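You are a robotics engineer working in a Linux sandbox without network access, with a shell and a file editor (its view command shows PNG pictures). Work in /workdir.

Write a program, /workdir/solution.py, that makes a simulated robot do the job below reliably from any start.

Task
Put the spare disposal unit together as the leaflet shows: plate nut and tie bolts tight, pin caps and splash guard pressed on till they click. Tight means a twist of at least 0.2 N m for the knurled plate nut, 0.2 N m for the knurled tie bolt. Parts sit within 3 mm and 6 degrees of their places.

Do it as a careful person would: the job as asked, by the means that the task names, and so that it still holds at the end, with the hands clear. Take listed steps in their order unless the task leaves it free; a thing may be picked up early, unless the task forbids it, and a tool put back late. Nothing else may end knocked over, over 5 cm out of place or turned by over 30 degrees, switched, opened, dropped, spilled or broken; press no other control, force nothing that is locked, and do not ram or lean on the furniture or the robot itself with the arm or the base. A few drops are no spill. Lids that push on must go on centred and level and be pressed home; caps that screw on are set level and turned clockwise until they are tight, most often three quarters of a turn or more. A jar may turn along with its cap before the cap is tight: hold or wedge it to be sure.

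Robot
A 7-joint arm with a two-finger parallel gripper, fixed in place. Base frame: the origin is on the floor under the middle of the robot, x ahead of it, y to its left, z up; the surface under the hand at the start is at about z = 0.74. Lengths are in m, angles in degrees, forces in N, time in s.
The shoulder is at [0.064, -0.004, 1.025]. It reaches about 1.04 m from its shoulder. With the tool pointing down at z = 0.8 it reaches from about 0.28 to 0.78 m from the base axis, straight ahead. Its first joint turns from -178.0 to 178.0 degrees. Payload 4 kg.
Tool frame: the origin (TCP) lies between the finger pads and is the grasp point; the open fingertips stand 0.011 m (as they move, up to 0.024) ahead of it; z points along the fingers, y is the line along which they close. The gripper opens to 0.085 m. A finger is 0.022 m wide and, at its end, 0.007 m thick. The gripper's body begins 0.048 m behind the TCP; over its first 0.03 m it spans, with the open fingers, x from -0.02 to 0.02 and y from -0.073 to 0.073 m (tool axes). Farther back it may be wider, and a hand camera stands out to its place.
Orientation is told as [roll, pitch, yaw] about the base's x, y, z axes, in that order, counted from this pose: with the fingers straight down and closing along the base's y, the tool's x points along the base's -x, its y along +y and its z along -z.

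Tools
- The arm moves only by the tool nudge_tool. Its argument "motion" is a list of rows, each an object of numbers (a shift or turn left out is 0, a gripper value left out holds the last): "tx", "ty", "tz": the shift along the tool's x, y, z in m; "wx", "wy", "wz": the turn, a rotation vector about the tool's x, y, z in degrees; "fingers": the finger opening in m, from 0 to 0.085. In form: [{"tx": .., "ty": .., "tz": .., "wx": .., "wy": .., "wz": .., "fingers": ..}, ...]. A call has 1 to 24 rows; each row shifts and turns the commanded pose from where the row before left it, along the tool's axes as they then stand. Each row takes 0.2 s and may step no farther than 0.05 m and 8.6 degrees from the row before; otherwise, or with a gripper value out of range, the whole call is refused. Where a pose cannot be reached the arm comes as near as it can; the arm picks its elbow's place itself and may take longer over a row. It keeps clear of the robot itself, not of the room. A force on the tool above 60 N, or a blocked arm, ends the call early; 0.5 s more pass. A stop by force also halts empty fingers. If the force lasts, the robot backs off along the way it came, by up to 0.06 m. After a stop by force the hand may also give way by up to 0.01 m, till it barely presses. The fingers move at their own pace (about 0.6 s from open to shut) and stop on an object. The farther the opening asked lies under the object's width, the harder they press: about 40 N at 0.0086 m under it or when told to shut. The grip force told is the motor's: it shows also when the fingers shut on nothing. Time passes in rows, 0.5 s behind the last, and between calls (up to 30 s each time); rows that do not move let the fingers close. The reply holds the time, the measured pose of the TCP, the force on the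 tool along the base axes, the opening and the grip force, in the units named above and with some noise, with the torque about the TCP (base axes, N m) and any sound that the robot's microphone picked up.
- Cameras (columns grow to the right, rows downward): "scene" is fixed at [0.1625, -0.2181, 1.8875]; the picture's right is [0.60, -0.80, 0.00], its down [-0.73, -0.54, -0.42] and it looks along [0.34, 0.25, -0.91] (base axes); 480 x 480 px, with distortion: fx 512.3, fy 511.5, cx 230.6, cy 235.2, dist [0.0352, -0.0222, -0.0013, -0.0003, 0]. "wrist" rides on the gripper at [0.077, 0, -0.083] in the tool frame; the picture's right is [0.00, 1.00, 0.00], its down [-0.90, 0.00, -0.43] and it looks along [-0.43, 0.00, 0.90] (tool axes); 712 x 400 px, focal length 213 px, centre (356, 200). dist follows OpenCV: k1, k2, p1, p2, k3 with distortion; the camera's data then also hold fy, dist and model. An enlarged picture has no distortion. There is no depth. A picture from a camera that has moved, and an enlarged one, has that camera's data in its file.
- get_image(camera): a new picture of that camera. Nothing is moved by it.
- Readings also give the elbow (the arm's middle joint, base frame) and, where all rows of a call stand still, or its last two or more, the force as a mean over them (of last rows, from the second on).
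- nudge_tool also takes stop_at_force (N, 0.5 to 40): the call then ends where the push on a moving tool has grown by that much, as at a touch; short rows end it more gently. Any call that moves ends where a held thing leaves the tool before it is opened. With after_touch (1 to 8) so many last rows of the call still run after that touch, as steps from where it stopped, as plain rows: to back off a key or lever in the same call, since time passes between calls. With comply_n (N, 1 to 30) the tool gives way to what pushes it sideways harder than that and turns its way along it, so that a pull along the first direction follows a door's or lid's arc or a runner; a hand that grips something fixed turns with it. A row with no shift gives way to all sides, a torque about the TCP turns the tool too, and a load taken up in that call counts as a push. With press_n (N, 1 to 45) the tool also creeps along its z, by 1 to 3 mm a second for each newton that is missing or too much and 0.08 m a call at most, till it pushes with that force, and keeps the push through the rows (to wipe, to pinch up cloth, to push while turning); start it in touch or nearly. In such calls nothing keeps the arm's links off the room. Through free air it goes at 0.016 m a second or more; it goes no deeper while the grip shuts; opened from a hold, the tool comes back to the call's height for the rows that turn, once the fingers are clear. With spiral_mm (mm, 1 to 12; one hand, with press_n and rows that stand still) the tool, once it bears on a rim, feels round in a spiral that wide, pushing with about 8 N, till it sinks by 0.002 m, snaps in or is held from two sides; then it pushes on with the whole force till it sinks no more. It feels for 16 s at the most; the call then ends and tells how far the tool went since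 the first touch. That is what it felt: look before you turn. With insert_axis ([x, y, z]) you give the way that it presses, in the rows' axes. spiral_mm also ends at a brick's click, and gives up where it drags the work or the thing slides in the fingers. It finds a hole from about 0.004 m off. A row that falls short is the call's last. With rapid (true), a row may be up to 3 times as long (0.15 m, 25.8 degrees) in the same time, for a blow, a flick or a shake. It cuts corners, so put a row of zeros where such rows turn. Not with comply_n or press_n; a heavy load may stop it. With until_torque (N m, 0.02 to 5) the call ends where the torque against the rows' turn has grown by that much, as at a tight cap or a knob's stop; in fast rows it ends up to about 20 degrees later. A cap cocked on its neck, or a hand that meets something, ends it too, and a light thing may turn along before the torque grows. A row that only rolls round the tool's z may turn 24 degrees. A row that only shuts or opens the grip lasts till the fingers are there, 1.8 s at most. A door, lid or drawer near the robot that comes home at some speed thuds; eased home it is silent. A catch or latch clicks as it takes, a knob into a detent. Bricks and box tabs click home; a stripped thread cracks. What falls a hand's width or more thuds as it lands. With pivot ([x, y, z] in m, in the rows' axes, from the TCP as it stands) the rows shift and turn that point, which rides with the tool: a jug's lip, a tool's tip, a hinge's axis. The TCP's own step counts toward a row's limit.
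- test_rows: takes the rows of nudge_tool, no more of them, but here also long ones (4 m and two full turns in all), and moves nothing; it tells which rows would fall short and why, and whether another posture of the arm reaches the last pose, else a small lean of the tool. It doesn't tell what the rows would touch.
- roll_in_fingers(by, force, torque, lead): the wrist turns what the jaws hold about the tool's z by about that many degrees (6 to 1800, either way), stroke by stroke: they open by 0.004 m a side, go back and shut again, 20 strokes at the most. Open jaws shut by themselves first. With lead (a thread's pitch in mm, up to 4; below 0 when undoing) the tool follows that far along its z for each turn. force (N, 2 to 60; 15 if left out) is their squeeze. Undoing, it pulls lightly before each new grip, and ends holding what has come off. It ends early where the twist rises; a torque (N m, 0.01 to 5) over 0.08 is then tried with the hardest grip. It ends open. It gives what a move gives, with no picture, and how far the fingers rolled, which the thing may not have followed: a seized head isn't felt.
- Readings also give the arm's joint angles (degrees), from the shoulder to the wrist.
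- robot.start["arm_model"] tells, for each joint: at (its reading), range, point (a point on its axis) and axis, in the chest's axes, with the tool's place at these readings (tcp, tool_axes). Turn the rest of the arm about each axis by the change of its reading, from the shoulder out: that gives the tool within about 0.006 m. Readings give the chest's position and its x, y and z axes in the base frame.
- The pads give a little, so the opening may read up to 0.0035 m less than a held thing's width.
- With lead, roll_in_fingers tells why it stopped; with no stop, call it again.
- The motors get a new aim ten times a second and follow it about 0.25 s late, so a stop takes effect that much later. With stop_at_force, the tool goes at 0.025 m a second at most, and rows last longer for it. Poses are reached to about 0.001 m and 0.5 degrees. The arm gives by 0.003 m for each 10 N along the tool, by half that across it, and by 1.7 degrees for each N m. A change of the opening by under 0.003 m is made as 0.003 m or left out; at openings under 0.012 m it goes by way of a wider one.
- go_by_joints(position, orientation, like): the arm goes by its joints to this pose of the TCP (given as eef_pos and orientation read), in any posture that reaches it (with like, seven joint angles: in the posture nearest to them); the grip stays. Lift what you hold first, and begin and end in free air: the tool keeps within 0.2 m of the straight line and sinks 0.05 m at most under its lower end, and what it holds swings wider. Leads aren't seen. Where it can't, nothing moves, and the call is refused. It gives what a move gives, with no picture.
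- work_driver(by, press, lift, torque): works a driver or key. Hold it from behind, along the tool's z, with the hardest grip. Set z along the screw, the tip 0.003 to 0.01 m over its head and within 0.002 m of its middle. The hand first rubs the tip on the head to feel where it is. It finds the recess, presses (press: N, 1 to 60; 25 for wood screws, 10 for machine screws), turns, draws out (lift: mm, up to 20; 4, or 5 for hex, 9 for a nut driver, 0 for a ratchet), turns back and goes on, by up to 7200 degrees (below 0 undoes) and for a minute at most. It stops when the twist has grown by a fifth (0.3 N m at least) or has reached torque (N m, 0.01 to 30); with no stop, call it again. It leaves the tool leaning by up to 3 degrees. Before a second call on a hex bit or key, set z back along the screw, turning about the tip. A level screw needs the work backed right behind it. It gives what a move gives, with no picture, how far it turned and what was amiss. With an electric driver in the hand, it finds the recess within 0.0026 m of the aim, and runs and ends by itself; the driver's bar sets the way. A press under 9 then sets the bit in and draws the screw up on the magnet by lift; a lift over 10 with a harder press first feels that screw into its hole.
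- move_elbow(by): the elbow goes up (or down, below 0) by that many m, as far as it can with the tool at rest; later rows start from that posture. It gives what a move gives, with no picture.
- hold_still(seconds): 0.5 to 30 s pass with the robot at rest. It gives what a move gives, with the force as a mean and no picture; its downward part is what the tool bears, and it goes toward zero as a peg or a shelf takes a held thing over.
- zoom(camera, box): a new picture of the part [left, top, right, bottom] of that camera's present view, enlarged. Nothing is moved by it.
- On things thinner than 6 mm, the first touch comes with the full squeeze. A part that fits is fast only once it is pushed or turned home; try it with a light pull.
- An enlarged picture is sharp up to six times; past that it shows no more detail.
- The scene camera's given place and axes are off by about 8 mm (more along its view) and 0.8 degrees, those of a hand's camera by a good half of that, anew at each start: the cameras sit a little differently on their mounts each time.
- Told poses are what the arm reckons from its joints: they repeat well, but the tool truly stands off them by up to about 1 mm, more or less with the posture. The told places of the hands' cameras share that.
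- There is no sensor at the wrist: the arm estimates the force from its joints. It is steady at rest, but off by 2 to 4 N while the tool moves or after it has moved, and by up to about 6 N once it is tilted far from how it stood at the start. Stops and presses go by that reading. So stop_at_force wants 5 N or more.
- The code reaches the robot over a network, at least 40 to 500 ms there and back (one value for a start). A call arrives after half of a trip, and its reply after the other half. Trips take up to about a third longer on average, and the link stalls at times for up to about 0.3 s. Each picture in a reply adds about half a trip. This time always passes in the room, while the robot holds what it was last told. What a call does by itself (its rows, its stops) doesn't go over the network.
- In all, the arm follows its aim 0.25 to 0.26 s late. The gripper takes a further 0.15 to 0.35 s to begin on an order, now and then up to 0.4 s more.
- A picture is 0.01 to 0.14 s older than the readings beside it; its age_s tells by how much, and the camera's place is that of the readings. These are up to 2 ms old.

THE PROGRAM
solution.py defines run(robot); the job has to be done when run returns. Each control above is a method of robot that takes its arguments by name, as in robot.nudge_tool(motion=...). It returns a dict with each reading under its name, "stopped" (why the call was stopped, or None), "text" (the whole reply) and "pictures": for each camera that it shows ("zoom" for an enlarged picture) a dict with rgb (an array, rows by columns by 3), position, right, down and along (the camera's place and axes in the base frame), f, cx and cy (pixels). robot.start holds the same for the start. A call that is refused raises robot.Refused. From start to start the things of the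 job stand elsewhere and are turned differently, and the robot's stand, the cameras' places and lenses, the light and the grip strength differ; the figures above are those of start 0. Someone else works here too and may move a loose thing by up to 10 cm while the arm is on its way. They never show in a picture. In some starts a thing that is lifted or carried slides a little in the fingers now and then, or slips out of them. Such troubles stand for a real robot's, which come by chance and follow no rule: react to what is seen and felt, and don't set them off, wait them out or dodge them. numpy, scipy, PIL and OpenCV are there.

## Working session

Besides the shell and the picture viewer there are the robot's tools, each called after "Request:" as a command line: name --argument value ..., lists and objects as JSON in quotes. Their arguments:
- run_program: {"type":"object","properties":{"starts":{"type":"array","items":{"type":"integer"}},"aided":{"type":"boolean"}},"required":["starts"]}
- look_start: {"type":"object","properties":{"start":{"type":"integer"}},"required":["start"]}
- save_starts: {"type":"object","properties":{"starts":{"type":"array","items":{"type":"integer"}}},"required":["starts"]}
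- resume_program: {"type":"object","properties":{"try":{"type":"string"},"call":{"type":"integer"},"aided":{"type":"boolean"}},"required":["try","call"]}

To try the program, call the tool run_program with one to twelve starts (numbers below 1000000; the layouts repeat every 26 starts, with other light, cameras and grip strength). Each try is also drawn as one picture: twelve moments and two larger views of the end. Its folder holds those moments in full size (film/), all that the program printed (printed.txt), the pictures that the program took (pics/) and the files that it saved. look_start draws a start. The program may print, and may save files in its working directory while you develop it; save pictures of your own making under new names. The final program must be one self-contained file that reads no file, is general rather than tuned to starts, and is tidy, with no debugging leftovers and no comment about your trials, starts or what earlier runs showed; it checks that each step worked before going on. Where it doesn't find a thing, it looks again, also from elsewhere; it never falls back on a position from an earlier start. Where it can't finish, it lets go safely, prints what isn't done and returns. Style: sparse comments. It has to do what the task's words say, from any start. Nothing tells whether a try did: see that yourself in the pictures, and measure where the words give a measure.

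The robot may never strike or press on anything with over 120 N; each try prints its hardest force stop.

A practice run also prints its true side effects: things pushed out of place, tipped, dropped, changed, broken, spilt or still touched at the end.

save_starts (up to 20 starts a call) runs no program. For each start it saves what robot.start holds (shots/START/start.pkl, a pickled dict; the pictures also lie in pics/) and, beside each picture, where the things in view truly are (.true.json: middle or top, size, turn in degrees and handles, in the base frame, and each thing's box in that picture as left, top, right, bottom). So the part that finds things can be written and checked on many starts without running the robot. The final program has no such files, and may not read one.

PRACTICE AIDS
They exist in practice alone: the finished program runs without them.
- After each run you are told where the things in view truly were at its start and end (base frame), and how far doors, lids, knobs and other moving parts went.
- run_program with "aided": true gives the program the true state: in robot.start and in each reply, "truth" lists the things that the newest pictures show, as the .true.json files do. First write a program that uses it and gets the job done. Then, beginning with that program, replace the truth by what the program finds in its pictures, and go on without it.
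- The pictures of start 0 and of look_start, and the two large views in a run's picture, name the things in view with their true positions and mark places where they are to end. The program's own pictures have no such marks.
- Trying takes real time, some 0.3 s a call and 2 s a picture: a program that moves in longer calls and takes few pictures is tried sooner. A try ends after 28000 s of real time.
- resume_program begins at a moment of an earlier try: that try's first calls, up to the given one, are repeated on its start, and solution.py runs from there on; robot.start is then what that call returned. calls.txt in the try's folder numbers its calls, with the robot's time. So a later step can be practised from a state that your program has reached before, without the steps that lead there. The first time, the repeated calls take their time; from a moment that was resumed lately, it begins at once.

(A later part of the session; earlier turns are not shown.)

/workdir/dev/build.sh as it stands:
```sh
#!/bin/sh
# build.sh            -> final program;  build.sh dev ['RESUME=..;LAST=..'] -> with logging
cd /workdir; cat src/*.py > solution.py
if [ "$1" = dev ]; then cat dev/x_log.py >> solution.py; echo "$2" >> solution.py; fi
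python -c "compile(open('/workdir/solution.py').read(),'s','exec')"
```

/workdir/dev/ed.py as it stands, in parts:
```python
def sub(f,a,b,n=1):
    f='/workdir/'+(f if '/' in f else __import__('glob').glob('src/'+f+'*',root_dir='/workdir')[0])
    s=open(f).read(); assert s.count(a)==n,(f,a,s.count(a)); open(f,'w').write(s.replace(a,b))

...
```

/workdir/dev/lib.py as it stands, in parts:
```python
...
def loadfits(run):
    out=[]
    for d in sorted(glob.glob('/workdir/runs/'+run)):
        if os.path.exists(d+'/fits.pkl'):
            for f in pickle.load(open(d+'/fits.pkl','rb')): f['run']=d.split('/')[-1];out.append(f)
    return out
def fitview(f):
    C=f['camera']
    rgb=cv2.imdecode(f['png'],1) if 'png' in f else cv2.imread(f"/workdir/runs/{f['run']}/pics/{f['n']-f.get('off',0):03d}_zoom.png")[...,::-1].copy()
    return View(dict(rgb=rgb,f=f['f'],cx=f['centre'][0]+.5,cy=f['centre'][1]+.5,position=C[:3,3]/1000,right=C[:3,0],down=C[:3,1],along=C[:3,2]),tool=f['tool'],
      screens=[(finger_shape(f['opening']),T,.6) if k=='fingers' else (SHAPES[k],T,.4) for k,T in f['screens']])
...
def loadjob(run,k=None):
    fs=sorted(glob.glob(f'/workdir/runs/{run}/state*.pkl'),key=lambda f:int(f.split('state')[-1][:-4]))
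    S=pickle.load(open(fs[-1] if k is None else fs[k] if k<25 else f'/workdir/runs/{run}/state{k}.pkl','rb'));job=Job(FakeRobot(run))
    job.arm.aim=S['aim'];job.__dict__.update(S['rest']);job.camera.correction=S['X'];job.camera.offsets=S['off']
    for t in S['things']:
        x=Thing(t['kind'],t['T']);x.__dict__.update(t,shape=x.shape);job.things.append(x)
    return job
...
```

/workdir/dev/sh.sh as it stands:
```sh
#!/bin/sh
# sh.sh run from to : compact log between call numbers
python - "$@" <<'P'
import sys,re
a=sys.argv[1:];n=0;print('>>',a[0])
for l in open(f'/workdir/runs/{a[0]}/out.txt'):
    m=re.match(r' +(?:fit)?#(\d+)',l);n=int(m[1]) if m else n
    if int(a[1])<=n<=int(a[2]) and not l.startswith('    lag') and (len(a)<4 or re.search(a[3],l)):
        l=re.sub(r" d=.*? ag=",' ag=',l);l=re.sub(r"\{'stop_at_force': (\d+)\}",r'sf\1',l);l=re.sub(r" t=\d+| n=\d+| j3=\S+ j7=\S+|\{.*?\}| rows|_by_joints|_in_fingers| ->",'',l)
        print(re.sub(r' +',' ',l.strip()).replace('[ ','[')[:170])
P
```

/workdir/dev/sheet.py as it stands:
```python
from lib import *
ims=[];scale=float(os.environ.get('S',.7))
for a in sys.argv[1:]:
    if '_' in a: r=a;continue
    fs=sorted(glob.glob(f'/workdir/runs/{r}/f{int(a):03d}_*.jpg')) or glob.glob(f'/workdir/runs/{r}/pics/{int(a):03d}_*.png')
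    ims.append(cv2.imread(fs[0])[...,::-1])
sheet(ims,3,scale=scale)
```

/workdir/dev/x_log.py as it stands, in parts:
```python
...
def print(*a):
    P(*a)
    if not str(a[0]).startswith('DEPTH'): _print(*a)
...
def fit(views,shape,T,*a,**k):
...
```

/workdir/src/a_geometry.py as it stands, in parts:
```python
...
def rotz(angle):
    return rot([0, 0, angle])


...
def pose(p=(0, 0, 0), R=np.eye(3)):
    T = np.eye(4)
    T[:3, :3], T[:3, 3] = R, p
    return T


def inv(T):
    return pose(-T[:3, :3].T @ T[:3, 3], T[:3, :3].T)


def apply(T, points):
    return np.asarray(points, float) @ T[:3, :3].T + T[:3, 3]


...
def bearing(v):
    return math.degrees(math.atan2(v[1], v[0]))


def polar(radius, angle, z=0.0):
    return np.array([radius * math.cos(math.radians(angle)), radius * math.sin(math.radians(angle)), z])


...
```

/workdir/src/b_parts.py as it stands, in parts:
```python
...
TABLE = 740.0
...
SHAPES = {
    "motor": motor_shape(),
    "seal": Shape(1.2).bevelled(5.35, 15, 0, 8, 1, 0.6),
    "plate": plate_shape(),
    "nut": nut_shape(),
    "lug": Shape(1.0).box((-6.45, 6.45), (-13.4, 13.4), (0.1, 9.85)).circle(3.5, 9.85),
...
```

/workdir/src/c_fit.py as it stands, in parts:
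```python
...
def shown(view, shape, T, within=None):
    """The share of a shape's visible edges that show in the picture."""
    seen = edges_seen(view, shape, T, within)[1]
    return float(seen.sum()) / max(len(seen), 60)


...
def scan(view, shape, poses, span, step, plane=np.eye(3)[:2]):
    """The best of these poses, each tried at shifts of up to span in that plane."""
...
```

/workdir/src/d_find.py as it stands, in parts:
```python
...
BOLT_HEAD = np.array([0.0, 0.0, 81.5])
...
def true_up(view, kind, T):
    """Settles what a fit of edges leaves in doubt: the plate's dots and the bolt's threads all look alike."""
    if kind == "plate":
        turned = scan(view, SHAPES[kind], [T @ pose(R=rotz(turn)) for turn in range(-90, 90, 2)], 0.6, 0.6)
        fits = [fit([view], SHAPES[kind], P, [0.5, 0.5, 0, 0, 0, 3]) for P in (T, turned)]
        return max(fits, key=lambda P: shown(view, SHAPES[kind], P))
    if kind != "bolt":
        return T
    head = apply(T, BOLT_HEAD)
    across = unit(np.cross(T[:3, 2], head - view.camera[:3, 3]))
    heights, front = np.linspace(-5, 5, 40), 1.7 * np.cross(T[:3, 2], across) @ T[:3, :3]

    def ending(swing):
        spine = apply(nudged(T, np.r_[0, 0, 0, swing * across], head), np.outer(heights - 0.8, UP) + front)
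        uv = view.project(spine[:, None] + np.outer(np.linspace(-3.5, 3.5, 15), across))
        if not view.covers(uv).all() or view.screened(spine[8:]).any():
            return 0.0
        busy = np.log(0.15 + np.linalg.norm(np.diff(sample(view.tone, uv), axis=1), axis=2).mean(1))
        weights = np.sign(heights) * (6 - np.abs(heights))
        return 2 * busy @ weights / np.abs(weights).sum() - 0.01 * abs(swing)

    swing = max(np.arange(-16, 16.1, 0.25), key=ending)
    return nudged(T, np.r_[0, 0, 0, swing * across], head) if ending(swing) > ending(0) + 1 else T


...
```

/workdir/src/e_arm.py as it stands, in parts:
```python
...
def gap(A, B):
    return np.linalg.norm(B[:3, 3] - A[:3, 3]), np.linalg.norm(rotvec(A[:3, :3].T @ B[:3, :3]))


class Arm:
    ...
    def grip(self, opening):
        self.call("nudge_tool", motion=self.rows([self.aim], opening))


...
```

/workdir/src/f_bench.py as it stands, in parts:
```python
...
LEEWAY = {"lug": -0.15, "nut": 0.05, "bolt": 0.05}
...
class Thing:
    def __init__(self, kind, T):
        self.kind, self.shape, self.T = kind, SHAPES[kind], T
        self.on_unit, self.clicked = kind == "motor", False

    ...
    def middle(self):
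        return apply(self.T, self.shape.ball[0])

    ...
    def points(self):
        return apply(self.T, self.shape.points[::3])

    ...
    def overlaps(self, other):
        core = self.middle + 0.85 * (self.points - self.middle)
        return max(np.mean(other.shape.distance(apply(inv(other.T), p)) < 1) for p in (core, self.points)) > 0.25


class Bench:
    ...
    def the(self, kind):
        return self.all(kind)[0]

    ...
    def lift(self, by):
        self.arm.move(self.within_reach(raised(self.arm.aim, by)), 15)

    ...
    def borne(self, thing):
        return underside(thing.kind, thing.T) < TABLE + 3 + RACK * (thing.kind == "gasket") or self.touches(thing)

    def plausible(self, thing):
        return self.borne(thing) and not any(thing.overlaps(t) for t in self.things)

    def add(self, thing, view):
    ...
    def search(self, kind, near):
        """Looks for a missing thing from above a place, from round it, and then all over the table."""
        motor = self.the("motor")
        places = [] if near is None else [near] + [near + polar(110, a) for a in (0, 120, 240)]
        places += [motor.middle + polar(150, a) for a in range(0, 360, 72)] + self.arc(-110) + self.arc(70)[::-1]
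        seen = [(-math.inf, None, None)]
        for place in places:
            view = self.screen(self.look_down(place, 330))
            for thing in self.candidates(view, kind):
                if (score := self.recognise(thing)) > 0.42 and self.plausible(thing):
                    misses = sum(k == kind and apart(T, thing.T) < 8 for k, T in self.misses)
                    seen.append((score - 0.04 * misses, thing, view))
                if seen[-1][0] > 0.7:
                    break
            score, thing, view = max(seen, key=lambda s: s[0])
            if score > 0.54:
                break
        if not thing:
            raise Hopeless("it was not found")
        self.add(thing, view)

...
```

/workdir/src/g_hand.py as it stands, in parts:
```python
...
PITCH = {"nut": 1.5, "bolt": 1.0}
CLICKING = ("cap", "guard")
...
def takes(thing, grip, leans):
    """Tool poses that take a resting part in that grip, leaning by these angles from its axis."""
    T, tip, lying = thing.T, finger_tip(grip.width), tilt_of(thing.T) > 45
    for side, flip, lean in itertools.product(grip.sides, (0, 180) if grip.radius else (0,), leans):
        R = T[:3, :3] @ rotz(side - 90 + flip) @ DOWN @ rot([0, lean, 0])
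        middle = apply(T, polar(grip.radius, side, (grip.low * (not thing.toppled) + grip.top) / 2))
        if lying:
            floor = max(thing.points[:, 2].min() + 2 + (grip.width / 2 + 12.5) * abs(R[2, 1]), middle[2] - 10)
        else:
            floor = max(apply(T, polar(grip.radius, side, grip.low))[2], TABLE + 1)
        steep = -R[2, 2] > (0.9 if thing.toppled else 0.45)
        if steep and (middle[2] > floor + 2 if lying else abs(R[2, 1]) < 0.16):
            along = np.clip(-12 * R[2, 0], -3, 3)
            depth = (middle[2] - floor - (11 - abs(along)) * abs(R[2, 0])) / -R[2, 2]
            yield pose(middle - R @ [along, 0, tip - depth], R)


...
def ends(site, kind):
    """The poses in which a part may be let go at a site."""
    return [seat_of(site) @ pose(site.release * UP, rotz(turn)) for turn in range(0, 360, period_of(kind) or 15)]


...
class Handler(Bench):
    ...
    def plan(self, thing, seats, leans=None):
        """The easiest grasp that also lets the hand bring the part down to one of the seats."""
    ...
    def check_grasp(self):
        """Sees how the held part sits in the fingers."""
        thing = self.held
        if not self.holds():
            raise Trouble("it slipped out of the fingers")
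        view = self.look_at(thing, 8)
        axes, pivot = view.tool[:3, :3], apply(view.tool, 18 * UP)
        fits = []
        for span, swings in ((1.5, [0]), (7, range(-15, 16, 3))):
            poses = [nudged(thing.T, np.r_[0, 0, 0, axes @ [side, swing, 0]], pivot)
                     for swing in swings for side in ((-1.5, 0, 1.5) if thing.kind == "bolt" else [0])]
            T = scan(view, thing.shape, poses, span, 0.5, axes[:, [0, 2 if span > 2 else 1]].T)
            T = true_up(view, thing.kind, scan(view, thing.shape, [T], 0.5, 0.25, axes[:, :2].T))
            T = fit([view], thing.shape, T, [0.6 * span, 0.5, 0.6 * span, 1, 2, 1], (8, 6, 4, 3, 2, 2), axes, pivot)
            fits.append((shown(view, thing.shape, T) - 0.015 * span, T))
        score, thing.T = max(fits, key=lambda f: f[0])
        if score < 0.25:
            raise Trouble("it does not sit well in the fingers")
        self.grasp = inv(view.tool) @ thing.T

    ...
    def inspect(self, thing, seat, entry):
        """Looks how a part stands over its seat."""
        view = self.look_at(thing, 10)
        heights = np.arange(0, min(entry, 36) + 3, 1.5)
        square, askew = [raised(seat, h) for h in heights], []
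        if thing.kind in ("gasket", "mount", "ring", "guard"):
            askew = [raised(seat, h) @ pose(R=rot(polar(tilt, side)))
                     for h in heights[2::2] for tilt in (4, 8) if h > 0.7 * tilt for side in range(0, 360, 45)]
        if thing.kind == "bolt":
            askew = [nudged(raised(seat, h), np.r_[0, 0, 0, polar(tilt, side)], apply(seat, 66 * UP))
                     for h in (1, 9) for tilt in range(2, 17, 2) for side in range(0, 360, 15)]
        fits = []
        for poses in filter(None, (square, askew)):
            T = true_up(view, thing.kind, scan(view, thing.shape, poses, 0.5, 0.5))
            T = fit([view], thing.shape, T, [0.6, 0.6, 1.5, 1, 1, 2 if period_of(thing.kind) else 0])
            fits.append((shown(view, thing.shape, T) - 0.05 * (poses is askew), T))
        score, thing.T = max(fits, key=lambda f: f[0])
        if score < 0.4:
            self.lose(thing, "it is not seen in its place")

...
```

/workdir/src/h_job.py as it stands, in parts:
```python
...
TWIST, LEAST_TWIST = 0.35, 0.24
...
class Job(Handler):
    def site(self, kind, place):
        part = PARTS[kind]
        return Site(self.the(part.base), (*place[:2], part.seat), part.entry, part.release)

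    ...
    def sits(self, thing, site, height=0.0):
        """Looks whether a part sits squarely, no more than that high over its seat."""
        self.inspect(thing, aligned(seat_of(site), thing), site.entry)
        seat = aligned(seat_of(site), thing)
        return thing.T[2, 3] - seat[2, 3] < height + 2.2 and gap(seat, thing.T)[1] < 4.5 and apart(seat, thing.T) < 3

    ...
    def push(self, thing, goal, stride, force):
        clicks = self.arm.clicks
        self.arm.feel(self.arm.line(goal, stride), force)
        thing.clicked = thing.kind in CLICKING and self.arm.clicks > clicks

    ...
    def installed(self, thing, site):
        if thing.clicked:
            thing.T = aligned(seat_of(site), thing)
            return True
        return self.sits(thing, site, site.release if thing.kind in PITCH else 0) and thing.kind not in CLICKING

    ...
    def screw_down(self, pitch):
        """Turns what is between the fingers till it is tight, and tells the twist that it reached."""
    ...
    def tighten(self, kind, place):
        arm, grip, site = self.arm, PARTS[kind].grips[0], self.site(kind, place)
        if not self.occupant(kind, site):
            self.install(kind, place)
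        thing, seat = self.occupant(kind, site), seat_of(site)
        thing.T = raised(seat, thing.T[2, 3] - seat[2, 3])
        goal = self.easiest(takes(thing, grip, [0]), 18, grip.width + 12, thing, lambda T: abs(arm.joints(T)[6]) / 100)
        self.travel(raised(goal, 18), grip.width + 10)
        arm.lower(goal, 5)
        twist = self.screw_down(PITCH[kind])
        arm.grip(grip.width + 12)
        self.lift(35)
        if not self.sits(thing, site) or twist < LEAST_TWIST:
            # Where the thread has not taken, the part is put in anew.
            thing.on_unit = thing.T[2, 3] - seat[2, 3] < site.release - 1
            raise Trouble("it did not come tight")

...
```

View /tmp/a.png

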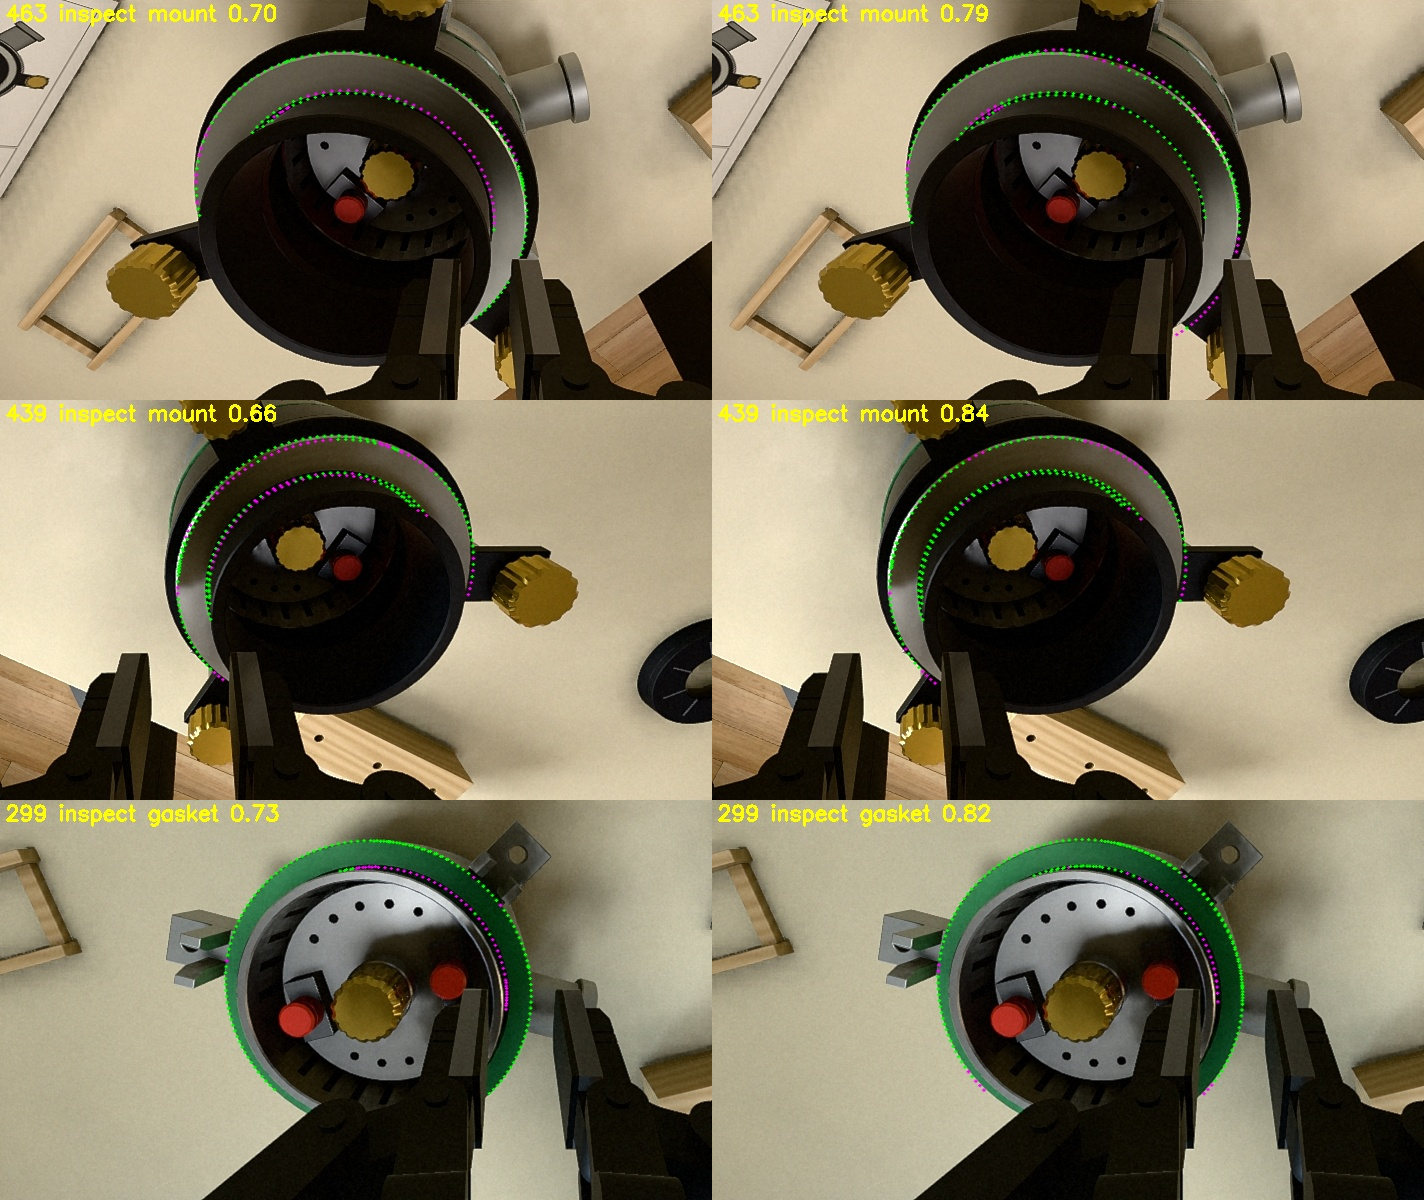

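```bash
cd /workdir/dev; cat > /tmp/sw.py <<'EOF'
import re,glob,numpy as np
n=0
for f in sorted(glob.glob('/workdir/runs/02[01]*/out.txt')+glob.glob('/workdir/runs/01[89]*/out.txt')):
    L=[l for l in open(f) if ' fit#' in l and 'check_grasp bolt' in l]
    for a,b in zip(L[::2],L[1::2]):
        n+=1
        g=lambda l,k:np.array(re.search(k+r'\[(.*?)\]',l)[1].split(),float) if re.search(k+r'\[(.*?)\]',l) else np.zeros(3)
        ag=lambda l:float(re.search(r'ag=(\S+)',l)[1]);ti=lambda l:float(re.search(r'tilt (\S+)',l)[1])
        if ag(b)-ag(a)>0.02 and np.linalg.norm(g(a,'bolt ')-g(b,'bolt '))>1.5 or np.linalg.norm(g(a,'err='))>2.5 or ti(a)>4:
            print(f.split('/')[-2],a.split()[0],ag(a),ag(b),'*' if ag(b)-ag(a)>0.0825 else ' ','tilt',ti(a),ti(b),'tipd',(g(b,'bolt ')-g(a,'bolt ')).round(1),'err',g(a,'err='),g(b,'err='))
print(n)
EOF
python /tmp/sw.py; ./sh.sh 021_start64 385 425 | head -70
```

```text
018_start0 fit#270 0.76 0.87 * tilt 1.3 3.9 tipd [-0.2  4.6  0.5] err [-0.4 -2.  -0.5] [-0.5  0.6 -0.1]
018_start0 fit#277 0.79 0.86   tilt 0.2 2.2 tipd [0.  3.1 0.4] err [-0.3  0.5 -0.2] [-0.3  2.   0.2]
018_start12 fit#356 0.64 0.64   tilt 7.3 7.3 tipd [0. 0. 0.] err [-0.7 -4.5  0.2] [-0.7 -4.5  0.2]
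018_start12 fit#362 0.95 0.95   tilt 6.3 6.1 tipd [ 0.  0. -0.] err [-1.1 -0.1  0.1] [-1.2 -0.   0.1]
018_start18 fit#371 0.82 0.89   tilt 0.4 0.5 tipd [-1.5  1.3  1. ] err [ 0.8  0.  -1.5] [-0.7  1.4 -0.5]
018_start18 fit#379 0.67 0.83 * tilt 7.7 6.7 tipd [ 17.9 -15.3  -2.5] err [-2.9  2.3 -1.6] [ 6.6 -5.9 -4. ]
018_start18 fit#386 0.73 0.75   tilt 0.1 1.4 tipd [ 2.2 -1.7  0.2] err [ 6.1 -5.9 -6.9] [ 7.4 -7.  -6.7]
018_start18 fit#392 0.78 0.8   tilt 1.4 1.6 tipd [ 0.8 -0.7  0. ] err [ 7.8 -7.8 -8.1] [ 8.5 -8.6 -8.1]
018_start18 fit#505 0.81 0.85   tilt 1.2 14.8 tipd [-12.1  -7.6   4. ] err [-0.5  1.3  0.4] [-3.6 -0.8  3. ]
018_start18 fit#542 0.82 0.84   tilt 1.0 2.1 tipd [ 3.4 -0.6  0.1] err [1.2 1.3 0.2] [3.7 0.8 0.2]
020_start1 fit#464 0.79 0.84   tilt 0.4 0.8 tipd [ 1.  -1.5 -0.2] err [-0.   0.1 -0. ] [ 0.7 -1.2 -0.2]
020_start10 fit#340 0.61 0.81 * tilt 9.2 7.6 tipd [ 0.7 -1.8 -1. ] err [-1.   1.3  0.8] [-0.8  0.7  0. ]
020_start13 fit#282 0.77 0.83   tilt 1.1 3.1 tipd [1.4 4.3 0.7] err [1.  0.8 0.7] [1.9 3.6 1.4]
020_start13 fit#371 0.91 0.93   tilt 0.2 0.9 tipd [-0.   2.7  0.3] err [0.5 0.7 0.1] [0.6 2.9 0.4]
020_start3 fit#388 0.77 0.85   tilt 1.0 15.3 tipd [-5.2 -8.   2.5] err [-0.8 -0.5  0.1] [-0.1  0.6  1.1]
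020_start4 fit#351 0.85 0.89   tilt 0.5 1.5 tipd [0.1 2.  0.2] err [ 0.5 -0.6  0. ] [0.5 0.6 0.2]
020_start44 fit#289 0.91 0.88   tilt 0.7 0.4 tipd [-0.1  0.1  0. ] err [-1.7  2.2  0.6] [-2.   2.5  0.7]
020_start44 fit#294 0.79 0.79   tilt 0.2 0.0 tipd [0. 0. 0.] err [-1.6  1.9  0.9] [-1.7  2.   0.9]
020_start44 fit#296 0.82 0.83   tilt 0.3 0.3 tipd [-0.  0.  0.] err [-1.5  3.1  1.1] [-1.6  3.1  1.1]
020_start44 fit#315 0.89 0.9   tilt 5.0 5.9 tipd [-1.9 -0.1 -0.1] err [2.6 0.1 1.1] [1.3 0.  0.9]
020_start44 fit#317 0.9 0.9   tilt 0.2 0.3 tipd [-0.1  0.   0. ] err [2.9 0.6 1.1] [3.  0.6 1.1]
020_start6 fit#386 0.6 0.52   tilt 2.5 9.0 tipd [-14.8  -2.9   1.2] err [ 2.3  1.2 -1.4] [-4.1 -0.4 -0.7]
020_start6 fit#388 0.6 0.65   tilt 2.0 2.4 tipd [-5.6 -1.1  0.3] err [ 2.7  0.9 -1.2] [ 0.5  0.4 -0.9]
020_start6 fit#395 0.56 0.64   tilt 2.4 5.3 tipd [-9.6 -2.   0.4] err [ 3.7  1.2 -1.3] [-0.2  0.4 -1. ]
020_start7 fit#324 0.83 0.89   tilt 0.2 1.6 tipd [-0.3  1.7 -0.1] err [ 0.2 -2.   0.1] [ 0.1 -1.4 -0. ]
020_start8 fit#342 0.61 0.64   tilt 7.6 6.9 tipd [-0.2  0.1  0.2] err [-3.6  3.  -0.2] [-4.2  3.4  0.1]
020_start8 fit#344 0.91 0.91   tilt 6.5 6.5 tipd [-0.  0.  0.] err [-0.5  0.  -0.3] [-0.6  0.  -0.3]
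020_start8 fit#384 0.75 0.81   tilt 0.3 15.1 tipd [ -4.3 -14.5   4.1] err [ 0.   0.1 -0.4] [-1.  -3.3  2.2]
021_start14 fit#354 0.78 0.83   tilt 0.9 15.1 tipd [ 4.1 -7.9  2.4] err [-0.2 -0.7 -0.2] [-0.8  1.7  0.7]
021_start14 fit#377 0.67 0.66   tilt 2.8 2.8 tipd [-0.1 -0.1 -0.2] err [ 2.5  1.1 -0.4] [ 2.4  1.  -0.6]
021_start14 fit#384 0.58 0.69 * tilt 1.8 5.9 tipd [-9.5 -4.7  0. ] err [ 4.5  2.3 -0.6] [ 0.2  0.3 -0.8]
021_start15 fit#356 0.7 0.81 * tilt 1.0 12.4 tipd [-9.3 -5.8  2.9] err [ 0.5 -0.6  0.6] [-1.3 -1.8  2.5]
021_start16 fit#438 0.61 0.59   tilt 6.6 6.6 tipd [-0.1 -0.1  0.1] err [-2.6 -4.2 -0.4] [-2.6 -4.3 -0.3]
021_start16 fit#445 0.82 0.92 * tilt 0.6 4.0 tipd [2.6 4.1 0.8] err [-1.5 -2.5 -0.9] [-0.2 -0.5 -0.3]
021_start26 fit#351 0.62 0.62   tilt 8.2 7.7 tipd [ 0.   0.3 -0.2] err [-0.1 -5.7 -0.2] [-0.1 -5.8 -0.3]
021_start26 fit#358 0.91 0.89   tilt 4.2 4.1 tipd [-0.  -0.1  0. ] err [-0.3  0.  -0.6] [-0.3 -0.  -0.6]
021_start29 fit#471 0.73 0.92 * tilt 1.3 14.3 tipd [ -7.6 -11.2   3.6] err [-0.8 -0.6 -1. ] [-2.7 -3.7  1.2]
021_start32 fit#287 0.73 0.75   tilt 0.3 12.7 tipd [-1.   4.5  0.9] err [-0.8 -0.7 -0.3] [ 0.1 -5.9 -0.5]
021_start32 fit#318 0.58 0.62   tilt 1.3 2.6 tipd [-1.4 -0.9  0.5] err [-0.4 -0.4 -1.4] [-0.9 -0.9 -1. ]
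021_start32 fit#370 0.83 0.87   tilt 0.4 1.0 tipd [ 1.4 -2.4  0.3] err [ 0.  -0.9 -0.2] [ 1.  -2.3  0.1]
021_start34 fit#350 0.68 0.71   tilt 4.4 3.1 tipd [-0.6  0.3  0.6] err [-2.5  1.  -0.4] [-4.   1.8  0.3]
021_start64 fit#297 0.76 0.81   tilt 0.2 0.7 tipd [ 0.1 -1.6 -0.2] err [0.5 0.5 0.2] [ 0.5 -0.7  0. ]
021_start64 fit#355 0.79 0.84   tilt 1.9 5.6 tipd [-1.5 -5.  -0.2] err [1.2 3.8 1.3] [0.3 1.6 0.9]
021_start64 fit#358 0.8 0.86   tilt 0.5 15.6 tipd [-2.6 -8.4 -1.9] err [1.8 4.5 1.6] [ 2.5  7.  -1.9]
021_start64 fit#365 0.89 0.83   tilt 0.4 15.2 tipd [ -4.7 -14.8  -0.4] err [2.1 4.1 1.8] [ 0.8  0.  -0.1]
021_start64 fit#372 0.87 0.85   tilt 0.3 15.1 tipd [ -3.2 -10.5  -3.1] err [2.4 6.4 2.6] [ 2.7  6.9 -2.1]
021_start64 fit#379 0.79 0.84   tilt 0.3 15.0 tipd [ -3.7 -11.8  -3.3] err [2.6 6.9 3. ] [ 2.3  5.8 -1.8]
021_start64 fit#386 0.77 0.84   tilt 0.6 15.1 tipd [ -3.7 -12.3  -3.6] err [2.9 7.4 2.7] [ 2.4  5.6 -2.4]
021_start64 fit#393 0.83 0.84   tilt 0.1 14.1 tipd [-2.3 -7.9 -2.4] err [2.5 7.  2.9] [ 3.1  9.5 -0.8]
021_start64 fit#400 0.82 0.86   tilt 0.4 14.8 tipd [ -3.3 -11.3  -5.4] err [2.8 8.8 3.9] [ 2.8  8.6 -3. ]
021_start64 fit#407 0.79 0.73   tilt 0.5 14.9 tipd [-2.8 -9.2 -2.9] err [2.7 8.5 3.7] [ 3.   9.8 -0.7]
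021_start64 fit#441 0.7 0.69   tilt 7.1 6.8 tipd [ 0.  0. -0.] err [-0.4 -4.8  0.2] [-0.4 -5.   0.2]
021_start64 fit#448 0.92 0.93   tilt 5.0 5.0 tipd [-0. -0.  0.] err [-0.3 -0.1  0. ] [-0.3 -0.1  0. ]
021_start71 fit#337 0.59 0.71 * tilt 0.4 16.2 tipd [ 14.  -14.9   1.3] err [ 0.7 -0.9 -0.2] [ 6.4 -7.  -0.7]
342
>> 021_start64
#385 1 sf8 [425.4 -120.5 844.7] F[0.6, 2.3, 0.0] w=5.7/40
fit#386 check_grasp bolt [431.71 -99.05 785.72] tilt 0.6 yaw 75.9 ag=0.77 err=[2.9 7.4 2.7]
fit#386 check_grasp bolt [428. -111.36 782.17] tilt 15.1 yaw 77.4 ag=0.84 err=[2.4 5.6 -2.4]
fit#387 sight block [430.24 -100.13 739.78] tilt 0.0 yaw 90.0 ag=0.87
#388 2 [425.7 -122.1 841.6] F[-0.5, 2.4, 1.0] w=5.7/39
#389 17 sf8 [425.6 -122.3 841.6] F[-0.2, 1.9, 0.7] w=5.7/39 stopped in row 4 (force) STOP
#390 17 sf13 [425.3 -122.8 841.7] F[0.4, 1.6, 0.6] w=5.7/40 stopped in row 5 (force) STOP
DEPTH bolt [0.58 -0.49 33.11]
#391 2 [425.8 -122.2 847.3] F[0.9, 1.9, -2.1] w=5.7/40
#392 1 sf8 [425.5 -122.1 843.6] F[0.3, 0.9, -1.5] w=5.7/40
fit#393 check_grasp bolt [432.42 -99.89 784.87] tilt 0.1 yaw 75.9 ag=0.83 err=[2.5 7. 2.9]
fit#393 check_grasp bolt [430.14 -107.78 782.51] tilt 14.1 yaw 75.8 ag=0.84 err=[3.1 9.5 -0.8]
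fit#394 sight block [430.27 -100.01 739.84] tilt 0.0 yaw 90.0 ag=0.87
#395 2 [423.7 -121.2 841.8] F[-0.5, 1.2, -0.7] w=5.7/40
#396 17 sf8 [423.6 -121.7 841.8] F[-0.5, 0.3, 0.3] w=5.7/40 stopped in row 3 (force) STOP
#397 17 sf13 [423.4 -121.9 841.6] F[-0.8, 1.2, 0.4] w=5.7/40 stopped in row 5 (force) STOP
DEPTH bolt [0.7 -0.09 33.07]
#398 2 [423.4 -121.8 847.9] F[-0.7, 0.5, -0.9] w=5.7/39
#399 1 sf8 [423.5 -121.9 844.7] F[-0.5, 1.2, 0.6] w=5.7/39
fit#400 check_grasp bolt [430.92 -97.91 786.86] tilt 0.4 yaw 75.6 ag=0.82 err=[2.8 8.8 3.9]
fit#400 check_grasp bolt [427.58 -109.23 781.49] tilt 14.8 yaw 75.5 ag=0.86 err=[2.8 8.6 -3. ]
fit#401 sight block [430.23 -100.09 739.81] tilt 0.0 yaw 90.0 ag=0.86
#402 2 [423.6 -124.1 841.6] F[0.0, 1.5, 3.6] w=5.7/39
#403 18 sf8 [423.9 -124.7 841.6] F[-0.7, 1.0, 0.8] w=5.7/39 stopped in row 3 (force) STOP
#404 18 sf13 [423.4 -125. 841.7] F[-0.9, 0.5, -0.4] w=5.7/40 stopped in row 5 (force) STOP
DEPTH bolt [0.92 0.67 34.15]
#405 2 [422.6 -127.3 846. ] F[-0.3, 0.0, -2.4] w=5.7/40
#406 1 sf8 [422.5 -125.5 844.1] F[-1.1, -0.2, -1.8] w=5.7/39
fit#407 check_grasp bolt [429.41 -102.74 785.68] tilt 0.5 yaw 75.2 ag=0.79 err=[2.7 8.5 3.7]
fit#407 check_grasp bolt [426.64 -111.95 782.77] tilt 14.9 yaw 75.1 ag=0.73 err=[3. 9.8 -0.7]
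fit#408 sight block [430.34 -100.38 739.82] tilt 0.0 yaw 90.0 ag=0.83
#409 2 [423.3 -121.1 841.8] F[-0.9, 2.0, 0.2] w=5.7/39
#410 17 sf8 [423.2 -121.4 841.8] F[-0.8, 1.5, 0.4] w=5.7/40 stopped in row 3 (force) STOP
#411 17 sf13 [423.3 -121.4 841.7] F[-0.7, 1.4, -0.5] w=5.7/40 stopped in row 5 (force) STOP
DEPTH bolt [-0.36 0.21 33.75]
#412 2 [423.4 -121.4 847.3] F[-0.8, 0.6, -3.0] w=5.7/39
TROUBLE in regrasp it does not go into its place
TROUBLE in install it does not go into its place
== recover (call 412, real 1047)
#413 9 [423.8 -121. 957.5] F[-1.4, 1.2, -1.3] w=5.7/40
== set_down (call 413, real 1049)
#414 go [416.5 -138.7 870.9] F[0.2, 0.7, -1.0] w=5.7/39
#415 go [577.7 -146.1 924.9] F[1.2, -0.8, -0.5] w=5.7/40
#416 5 [576.9 -146.6 819.9] F[0.6, 1.3, -2.4] w=5.7/39
#417 12 sf8 [577.7 -147.1 775.8] F[1.8, -0.2, 0.4] w=5.7/40
#418 1 f=33.0 [577.8 -147.1 776.1] F[1.7, -0.2, 1.2] w=32.7/0
#419 4 [576.5 -146.7 811.2] F[0.9, -0.3, -0.7] w=32.7/0
== install bolt (call 419, real 1057)
plan bolt [605.41 -192.99 742.59] tilt 82.6 yaw 120.0 pick lean 33 q=[4. 45. 0. 112. 78. 30. -136.] place lean 50 q=[-19. 36. 0. 101. -49. 72. -42.] 0.1s
#420 3 f=35.0 [577.4 -146.4 866. ] F[2.5, 0.2, -1.4] w=36.0/0
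#421 go [561.7 -116.8 865.2] F[0.4, -0.4, -1.0] w=36.0/0
#422 3 [561.5 -116.6 814.1] F[0.7, -0.5, -1.5] w=36.0/0
fit#423 confirm bolt [612.37 -197.04 742.73] tilt 82.6 yaw 113.8 ag=0.83 err=[-0.3 -0.1 0.4]
sure 0.88
#424 2 [576.5 -116.2 801.8] F[2.0, -1.5, -0.1] w=36.0/0
#425 7 sf8 [577. -116.8 768.9] F[2.3, -0.9, 1.5] w=36.0/0
```

```bash
cd /workdir/dev; python sheet.py 021_start26 351 358 021_start16 438 021_start64 441 020_start8 342 020_start10 340; ./sh.sh 021_start26 338 366 | cut -c1-120
```

```text
>> 021_start26
#338 6 [406.6 -161.3 964.5] F[1.6, -0.1, -3.3] w=24.9/36
#339 go [346.3 -9.6 928.2] F[1.3, 0.1, -0.5] w=24.9/36
#340 go [445.1 129.9 1038.8] F[-1.4, 1.3, 0.9] w=24.9/35
#341 2 [445. 129.9 1038.8] F[-1.3, 1.1, 0.9] w=24.9/36
fit#342 check_grasp bolt [444.89 149.59 947.72] tilt 0.2 yaw 75.1 ag=0.88 err=[-0. -0.5 -0.3]
fit#342 check_grasp bolt [444.89 149.59 947.71] tilt 0.3 yaw 75.1 ag=0.88 err=[-0. -0.6 -0.3]
#343 8 sf8 [445.5 130.3 1001.9] F[-2.1, 0.5, 2.4] w=24.9/35
fit#344 check_grasp bolt [445.21 150.17 910.72] tilt 0.5 yaw 75.1 ag=0.92 err=[0.4 -0.2 -0.3]
fit#344 check_grasp bolt [445.21 150.18 910.72] tilt 0.6 yaw 75.1 ag=0.93 err=[0.4 -0.2 -0.3]
fit#345 sight hopper [525.53 150.65 850.32] tilt 0.1 yaw 30.2 ag=0.66 err=[23.1 -12.4 -0.9]
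#346 2 [445.1 130.7 998.5] F[-1.8, -0.3, 3.0] w=24.9/36
#347 6 sf8 [445.4 130.7 986.9] F[0.6, 0.5, 1.2] w=24.9/36
#348 22 sf8 [445.9 130.9 943.7] F[0.3, -0.6, 1.8] w=24.9/35
DEPTH bolt [0.44 -0.12 -1.12]
fit#349 check_grasp bolt [445.81 149.92 852.4 ] tilt 0.2 yaw 75.1 ag=0.90 err=[-0.2 0. 0.4]
fit#349 check_grasp bolt [445.81 149.92 852.4 ] tilt 0.1 yaw 75.1 ag=0.90 err=[-0.2 0. 0.4]
#350 1 sf8 [445. 130.1 941.2] F[-1.5, 1.6, 3.5] w=24.9/36
fit#351 check_grasp bolt [444.84 138. 850.28] tilt 8.2 yaw 75.0 ag=0.62 err=[-0.1 -5.7 -0.2]
fit#351 check_grasp bolt [444.84 138.33 850.11] tilt 7.7 yaw 75.0 ag=0.62 err=[-0.1 -5.8 -0.3]
fit#352 sight motor [524.76 150.52 740.03] tilt 0.0 yaw -90.0 ag=0.90
#353 3 [445. 128.5 936.3] F[-0.4, -1.2, 1.6] w=24.9/35
#354 4 sf8 [444.2 128.9 933.2] F[-2.6, -0.1, 3.5] w=24.9/36 stopped in row 4 (force) STOP
#355 2 sf13 [444.6 128.8 933.1] F[-5.4, -1.2, 11.4] w=24.9/36
DEPTH bolt [-0.07 -1.09 3.27]
#356 3 [444.3 129. 942.3] F[-1.6, -1.2, 1.7] w=24.9/35
#357 1 sf8 [445. 129. 939.9] F[-1.7, 0.6, 0.8] w=24.9/35
fit#358 check_grasp bolt [444.64 155.25 851.49] tilt 4.2 yaw 74.7 ag=0.91 err=[-0.3 0. -0.6]
fit#358 check_grasp bolt [444.62 155.12 851.52] tilt 4.1 yaw 74.8 ag=0.89 err=[-0.3 -0. -0.6]
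fit#359 sight motor [524.76 150.59 739.78] tilt 0.0 yaw -90.0 ag=0.90
#360 2 [444.6 130.2 937.6] F[-0.7, -0.1, 2.0] w=24.9/36
#361 4 sf8 [444.9 130.1 931.6] F[-1.4, 0.2, 5.3] w=24.9/36
DEPTH bolt [0.27 -0.7 0.85]
#362 1 f=33.0 [444.8 130. 930.4] F[-1.9, 0.2, 5.2] w=33.6/0
#363 4 [444.3 130. 965.5] F[-3.6, 0.4, 2.2] w=33.6/0
fit#364 inspect bolt [444.59 150.42 841.64] tilt 0.3 yaw 74.7 ag=0.92 err=[-0.3 0.6 -0.4]
fit#364 inspect bolt [444.98 159.89 845.29] tilt 9.9 yaw 74.5 ag=0.64 err=[-0.2 2.3 2.6]
truth [([565.0, 219.0, 886.0], 88.0), ([565.0, 81.0, 886.0], 30.0), ([445.0, 150.0, 886.0], 166.0)]
== tighten bolt (call 364, real 933)
#365 3 f=35.0 [444.9 130. 1019.5] F[-1.5, 0.6, 3.8] w=33.6/0
#366 go [459. 107.4 978.9] F[-1.3, -1.2, 2.0] w=33.6/0
```

View /tmp/a.png

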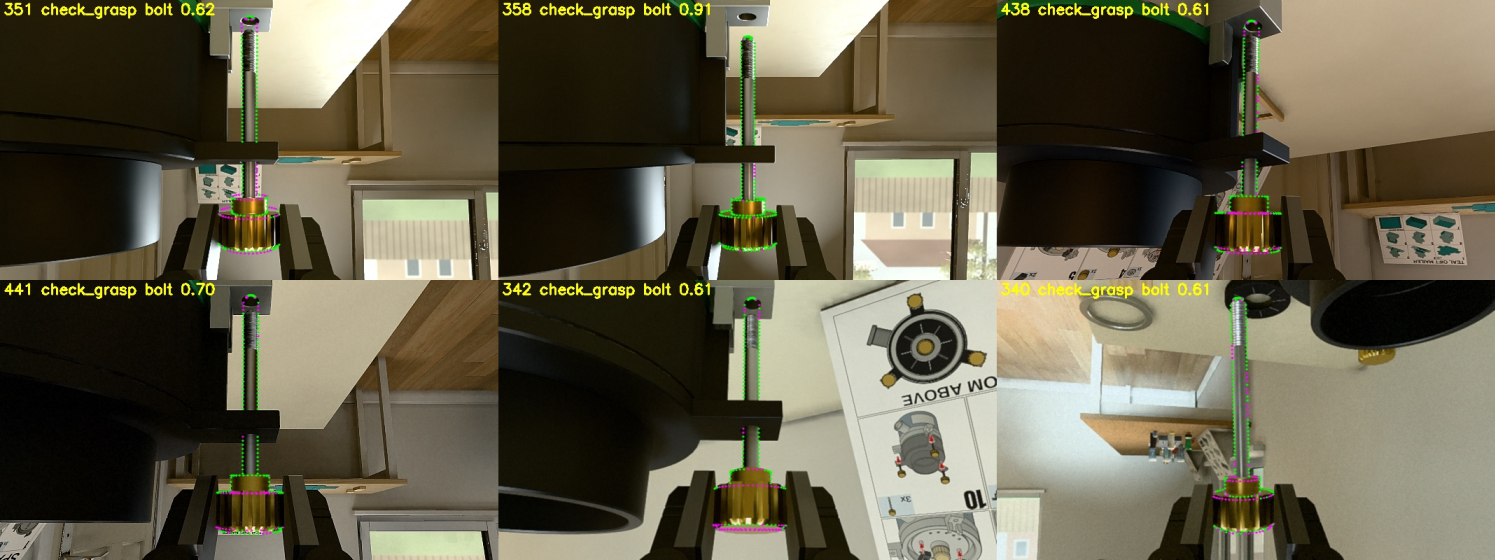

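```bash
cd /workdir/dev; cat ed.py x_drop.py; cat > /tmp/e1.py <<'EOF'
from ed import sub,cut
sub('d_','''    """Settles what a fit of edges leaves in doubt: the plate's dots and the bolt's threads all look alike."""
    if kind == "plate":
        turned = scan(view, SHAPES[kind], [T @ pose(R=rotz(turn)) for turn in range(-90, 90, 2)], 0.6, 0.6)
        fits = [fit([view], SHAPES[kind], P, [0.5, 0.5, 0, 0, 0, 3]) for P in (T, turned)]
        return max(fits, key=lambda P: shown(view, SHAPES[kind], P))
    if kind != "bolt":
        return T
    head = apply(T, BOLT_HEAD)
''','''    """Settles what a fit of edges leaves in doubt: the turn of a nearly round part, and where a bolt ends."""
    shape = SHAPES[kind]
    if kind in ("plate", "hopper"):
        turns = range(-90, 90, 2) if kind == "plate" else range(-10, 11)
        turned = scan(view, shape, [T @ pose(R=rotz(turn)) for turn in turns], 0.6, 0.6)
        fits = [fit([view], shape, P, [0.5, 0.5, 0, 0, 0, 3]) for P in (T, turned)]
        return max(fits, key=lambda P: shown(view, shape, P))
    if kind == "bolt" and shown(view, shape, swung := swung_to_tip(view, T)) > shown(view, shape, T) - 0.12:
        return swung
    return T


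def swung_to_tip(view, T):
    """A bolt's pose, swung about its head till the thread ends where it is seen to."""
    head = apply(T, BOLT_HEAD)
''')
sub('g_','''            fits.append((shown(view, thing.shape, T) - 0.015 * span, T))''','''            fits.append((shown(view, thing.shape, T) - 0.015 * span - 0.0008 * gap(thing.T, T)[1] ** 2, T))''')
sub('g_','''        if thing.kind == "bolt":
            askew =''','''        if thing.kind == "bolt" and not thing.fast:
            askew =''')
sub('g_','''            fits.append((shown(view, thing.shape, T) - 0.05 * (poses is askew), T))
        score, thing.T = max(fits, key=lambda f: f[0])
        if score < 0.4:
''','''            fits.append((shown(view, thing.shape, T), 0.75 if poses is askew else 1.0, T))
        score, _, thing.T = max(fits, key=lambda f: f[0] * f[1])
        if score + LEEWAY.get(thing.kind, 0) < 0.4 and not thing.fast:
''')
sub('f_','self.on_unit, self.clicked = kind == "motor", False','self.on_unit, self.fast = kind == "motor", False')
sub('h_','thing.clicked = thing.kind in CLICKING','thing.fast = thing.kind in CLICKING')
sub('h_','if thing.clicked:','if thing.fast:')
sub('h_','height + 2.2 and','height + 2.7 and')
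sub('h_','''        twist = self.screw_down(PITCH[kind])
        arm.grip(grip.width + 12)
        self.lift(35)
        if not self.sits(thing, site) or twist < LEAST_TWIST:
            # Where the thread has not taken, the part is put in anew.
            thing.on_unit = thing.T[2, 3] - seat[2, 3] < site.release - 1
''','''        tight = self.screw_down(PITCH[kind]) >= LEAST_TWIST
        thing.fast = thing.fast or tight
        arm.grip(grip.width + 12)
        self.lift(35)
        if not self.sits(thing, site) or not tight:
            # Where the thread has not taken, the part is put in anew.
            thing.on_unit = thing.fast or thing.T[2, 3] - seat[2, 3] < site.release - 1
''')
sub('f_','''    def plausible(self, thing):
        return self.borne(thing) and not any(thing.overlaps(t) for t in self.things)
''','''    def plausible(self, thing, clear=False):
        """Whether a thing may be there. One that is clearly seen may lie in or round things of other kinds."""
        return self.borne(thing) and not any(thing.overlaps(t) for t in self.things if t.kind == thing.kind or not clear)
''')
sub('f_','> 0.42 and self.plausible(thing):','> 0.42 and self.plausible(thing, score > 0.68):')
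sub('g_','''        if lying:
            floor = max(thing.points[:, 2].min() + 2 + (grip.width / 2 + 12.5) * abs(R[2, 1]), middle[2] - 10)
        else:
            floor = max(apply(T, polar(grip.radius, side, grip.low))[2], TABLE + 1)
        steep = -R[2, 2] > (0.9 if thing.toppled else 0.45)
        if steep and (middle[2] > floor + 2 if lying else abs(R[2, 1]) < 0.16):
''','''        dip = (grip.width / 2 + 12.5) * abs(R[2, 1])
        if lying:
            floor = max(thing.points[:, 2].min() + 2 + dip, middle[2] - 10)
        else:
            floor = max(apply(T, polar(grip.radius, side, grip.low))[2], TABLE + 1 + dip)
        if -R[2, 2] > (0.9 if thing.toppled else 0.45) and middle[2] > floor + (2 if lying else -2):
''')
EOF
PYTHONPATH=.:$PYTHONPATH python /tmp/e1.py; ./build.sh dev
cat > /tmp/t7.py <<'EOF'
from lib import *
import time
job=loadjob('021_start26')
f=[f for f in loadfits('021_start26') if f['n']==467][0]
th=job.the('mount');th.T=f['T']
job.things.remove(th);print(job.plausible(th),job.plausible(th,True));job.things.append(th)
p=job.plan(th,ends(job.site('mount',np.zeros(3)),'mount'));print(p and (th.T@inv(p.grasp), p.seat@inv(p.grasp)))
# hopper yaw
for run,ns in(('021_start16',(243,253,255)),('021_start28',(303,313,315))):
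    for f in loadfits(run):
        if f['n'] in ns:
            v=fitview(f);T=true_up(v,'hopper',f['T']);print(run,f['n'],bearing(f['T'][:,0]),bearing(T[:,0]),shown(v,SHAPES['hopper'],f['T']),shown(v,SHAPES['hopper'],T))
EOF
PYTHONPATH=.:$PYTHONPATH python /tmp/t7.py
```

```text
def sub(f,a,b,n=1):
    f='/workdir/'+(f if '/' in f else __import__('glob').glob('src/'+f+'*',root_dir='/workdir')[0])
    s=open(f).read(); assert s.count(a)==n,(f,a,s.count(a)); open(f,'w').write(s.replace(a,b))

def cut(f,a,b,new):
    import glob
    f=glob.glob('/workdir/src/'+f+'*')[0];s=open(f).read();i=s.index(a);j=s.index(b,i) if b else len(s);old=s[i:j]
    open(f,'w').write(s[:i]+new+s[j:]);return old

import random
def _collect(robot):
    job=Job(robot);job.survey();arm=job.arm;D=[];rng=np.random.default_rng(int(abs(job.the('motor').T[0,3])*1000))
    def truth(kind,avoid):
        L=[t for t in _truth[0] if PARTS[kind].name in t['name'] and all(np.linalg.norm(1000*np.array(t['centre'])-a)>(20 if kind=='bolt' else 5) for a in avoid)]
        return L[0] if L else None
    def pack(v): return dict(png=cv2.imencode('.png',v.rgb)[1],camera=v.camera,tool=v.tool,f=v.f,centre=v.centre,opening=arm.opening,screens=[(t.kind,t.T) for t in job.things])
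    for thing in [t for k in PARTS for t in job.all(k)]:
      try:
        kind=thing.kind;site=Site(job.the('motor'),(0,0,{'mount':165,'guard':186,'bolt':150}.get(kind,110)),30,0)
        plan=job.plan(thing,ends(site,kind)) or job.plan(thing,[raised(thing.T,100)])
        if not plan: continue
        job.pick(thing,plan)
        goal=raised(plan.seat,42)@inv(job.grasp);a=job.within_reach(raised(arm.aim,max(0,goal[2,3]+18-arm.aim[2,3])));b=job.within_reach(raised(goal,18))
        way=arm.line(a,30)+[T for p,q in itertools.pairwise(arm.swing(a,b)[:-1:3]+[b]) for T in arm.line(q,45,p)]
        k=int(rng.uniform(1,0.75*len(way)))
        if kind in('nut','cap','lug') and rng.random()<.7:
            arm.move(a);way=arm.line(a@pose(R=rot([0,rng.choice([-55,55]) if arm.room(a@pose(R=rot([0,55,0])))>0 else -55,0])));k=len(way)-1;way+=way[-1:]*2
        way=way[:min(24,k+3)];rows=arm.rows(way)
        for r in rows[min(k,len(rows)-2):]: r['fingers']=(job.width+4)/1000
        arm.call('nudge_tool',motion=rows);arm.aim=arm.tool;thing.T=arm.tool@job.grasp;job.forget(thing);arm.grip(job.width+20);arm.call('hold_still',seconds=2)
        others=[t.middle for t in job.all(kind)]
        wide=job.look_down(thing.middle,330);robot.get_image(camera='wrist');t=truth(kind,others)
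        P('DROP',kind,'from',thing.middle.round(),t and (t['centre'],t['tilt']))
        if not t: continue
        c=1000*np.array(t['centre']);r=thing.shape.ball[1]+10
        if not wide.covers(wide.project(c),30): wide=job.look_down(c,330)
        zoom=job.camera.look(c+CUBE*[r,r,10])
        e=dict(kind=kind,truth=t,start=thing.middle,wide=pack(wide),zoom=pack(zoom));D.append(e)
        T=rest(kind,c[:2],t['yaw'],t['tilt'] if t['tilt']>45 else 0);x=Thing(kind,T);x.T=shifted(T,c-x.middle)
        job.things.append(x)
        R=rotz(bearing(c)+rng.uniform(-90,90))@DOWN;g=PARTS[kind].grips[0]
        job.travel(job.within_reach(pose(c+R[:,1]*g.radius+(g.top/2+58)*UP,R)),g.width+10)
        job.things.remove(x);e['close']=pack(job.camera.look(c+CUBE*[r,r,15],most=2.8 if kind=='nut' else 6));e['truth2']=truth(kind,others);job.things.append(x)
      except Trouble as err:
        P('TROUBLE',err)
        with contextlib.suppress(Trouble): job.recover()
      pickle.dump(D,open('drops.pkl','wb'))
_run=_collect
False True
(array([[ -0.6 ,   0.68,  -0.42, 507.78],
       [  0.7 ,   0.7 ,   0.15, 112.29],
       [  0.4 ,  -0.21,  -0.89, 969.42],
       [  0.  ,   0.  ,   0.  ,   1.  ]]), array([[ -0.71,   0.71,  -0.  , 488.36],
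       [  0.71,   0.71,   0.  , 117.96],
       [ -0.  ,   0.  ,  -1.  , 965.26],
       [  0.  ,   0.  ,   0.  ,   1.  ]]))
021_start16 243 10.328738183729985 10.328080677984305 0.8265512540540325 0.8284569488712615
021_start16 253 29.951641581406683 33.35374202525176 0.6956228076609795 0.8650667037086925
021_start16 255 29.715439848847254 33.46646395423365 0.6698209690034256 0.812027324329723
021_start28 303 58.4149074447947 58.41442135914374 0.9011371319110577 0.9011741051307092
021_start28 315 -90.21172679654457 -90.3658252082623 0.15456331570943196 0.18573106129964193
```

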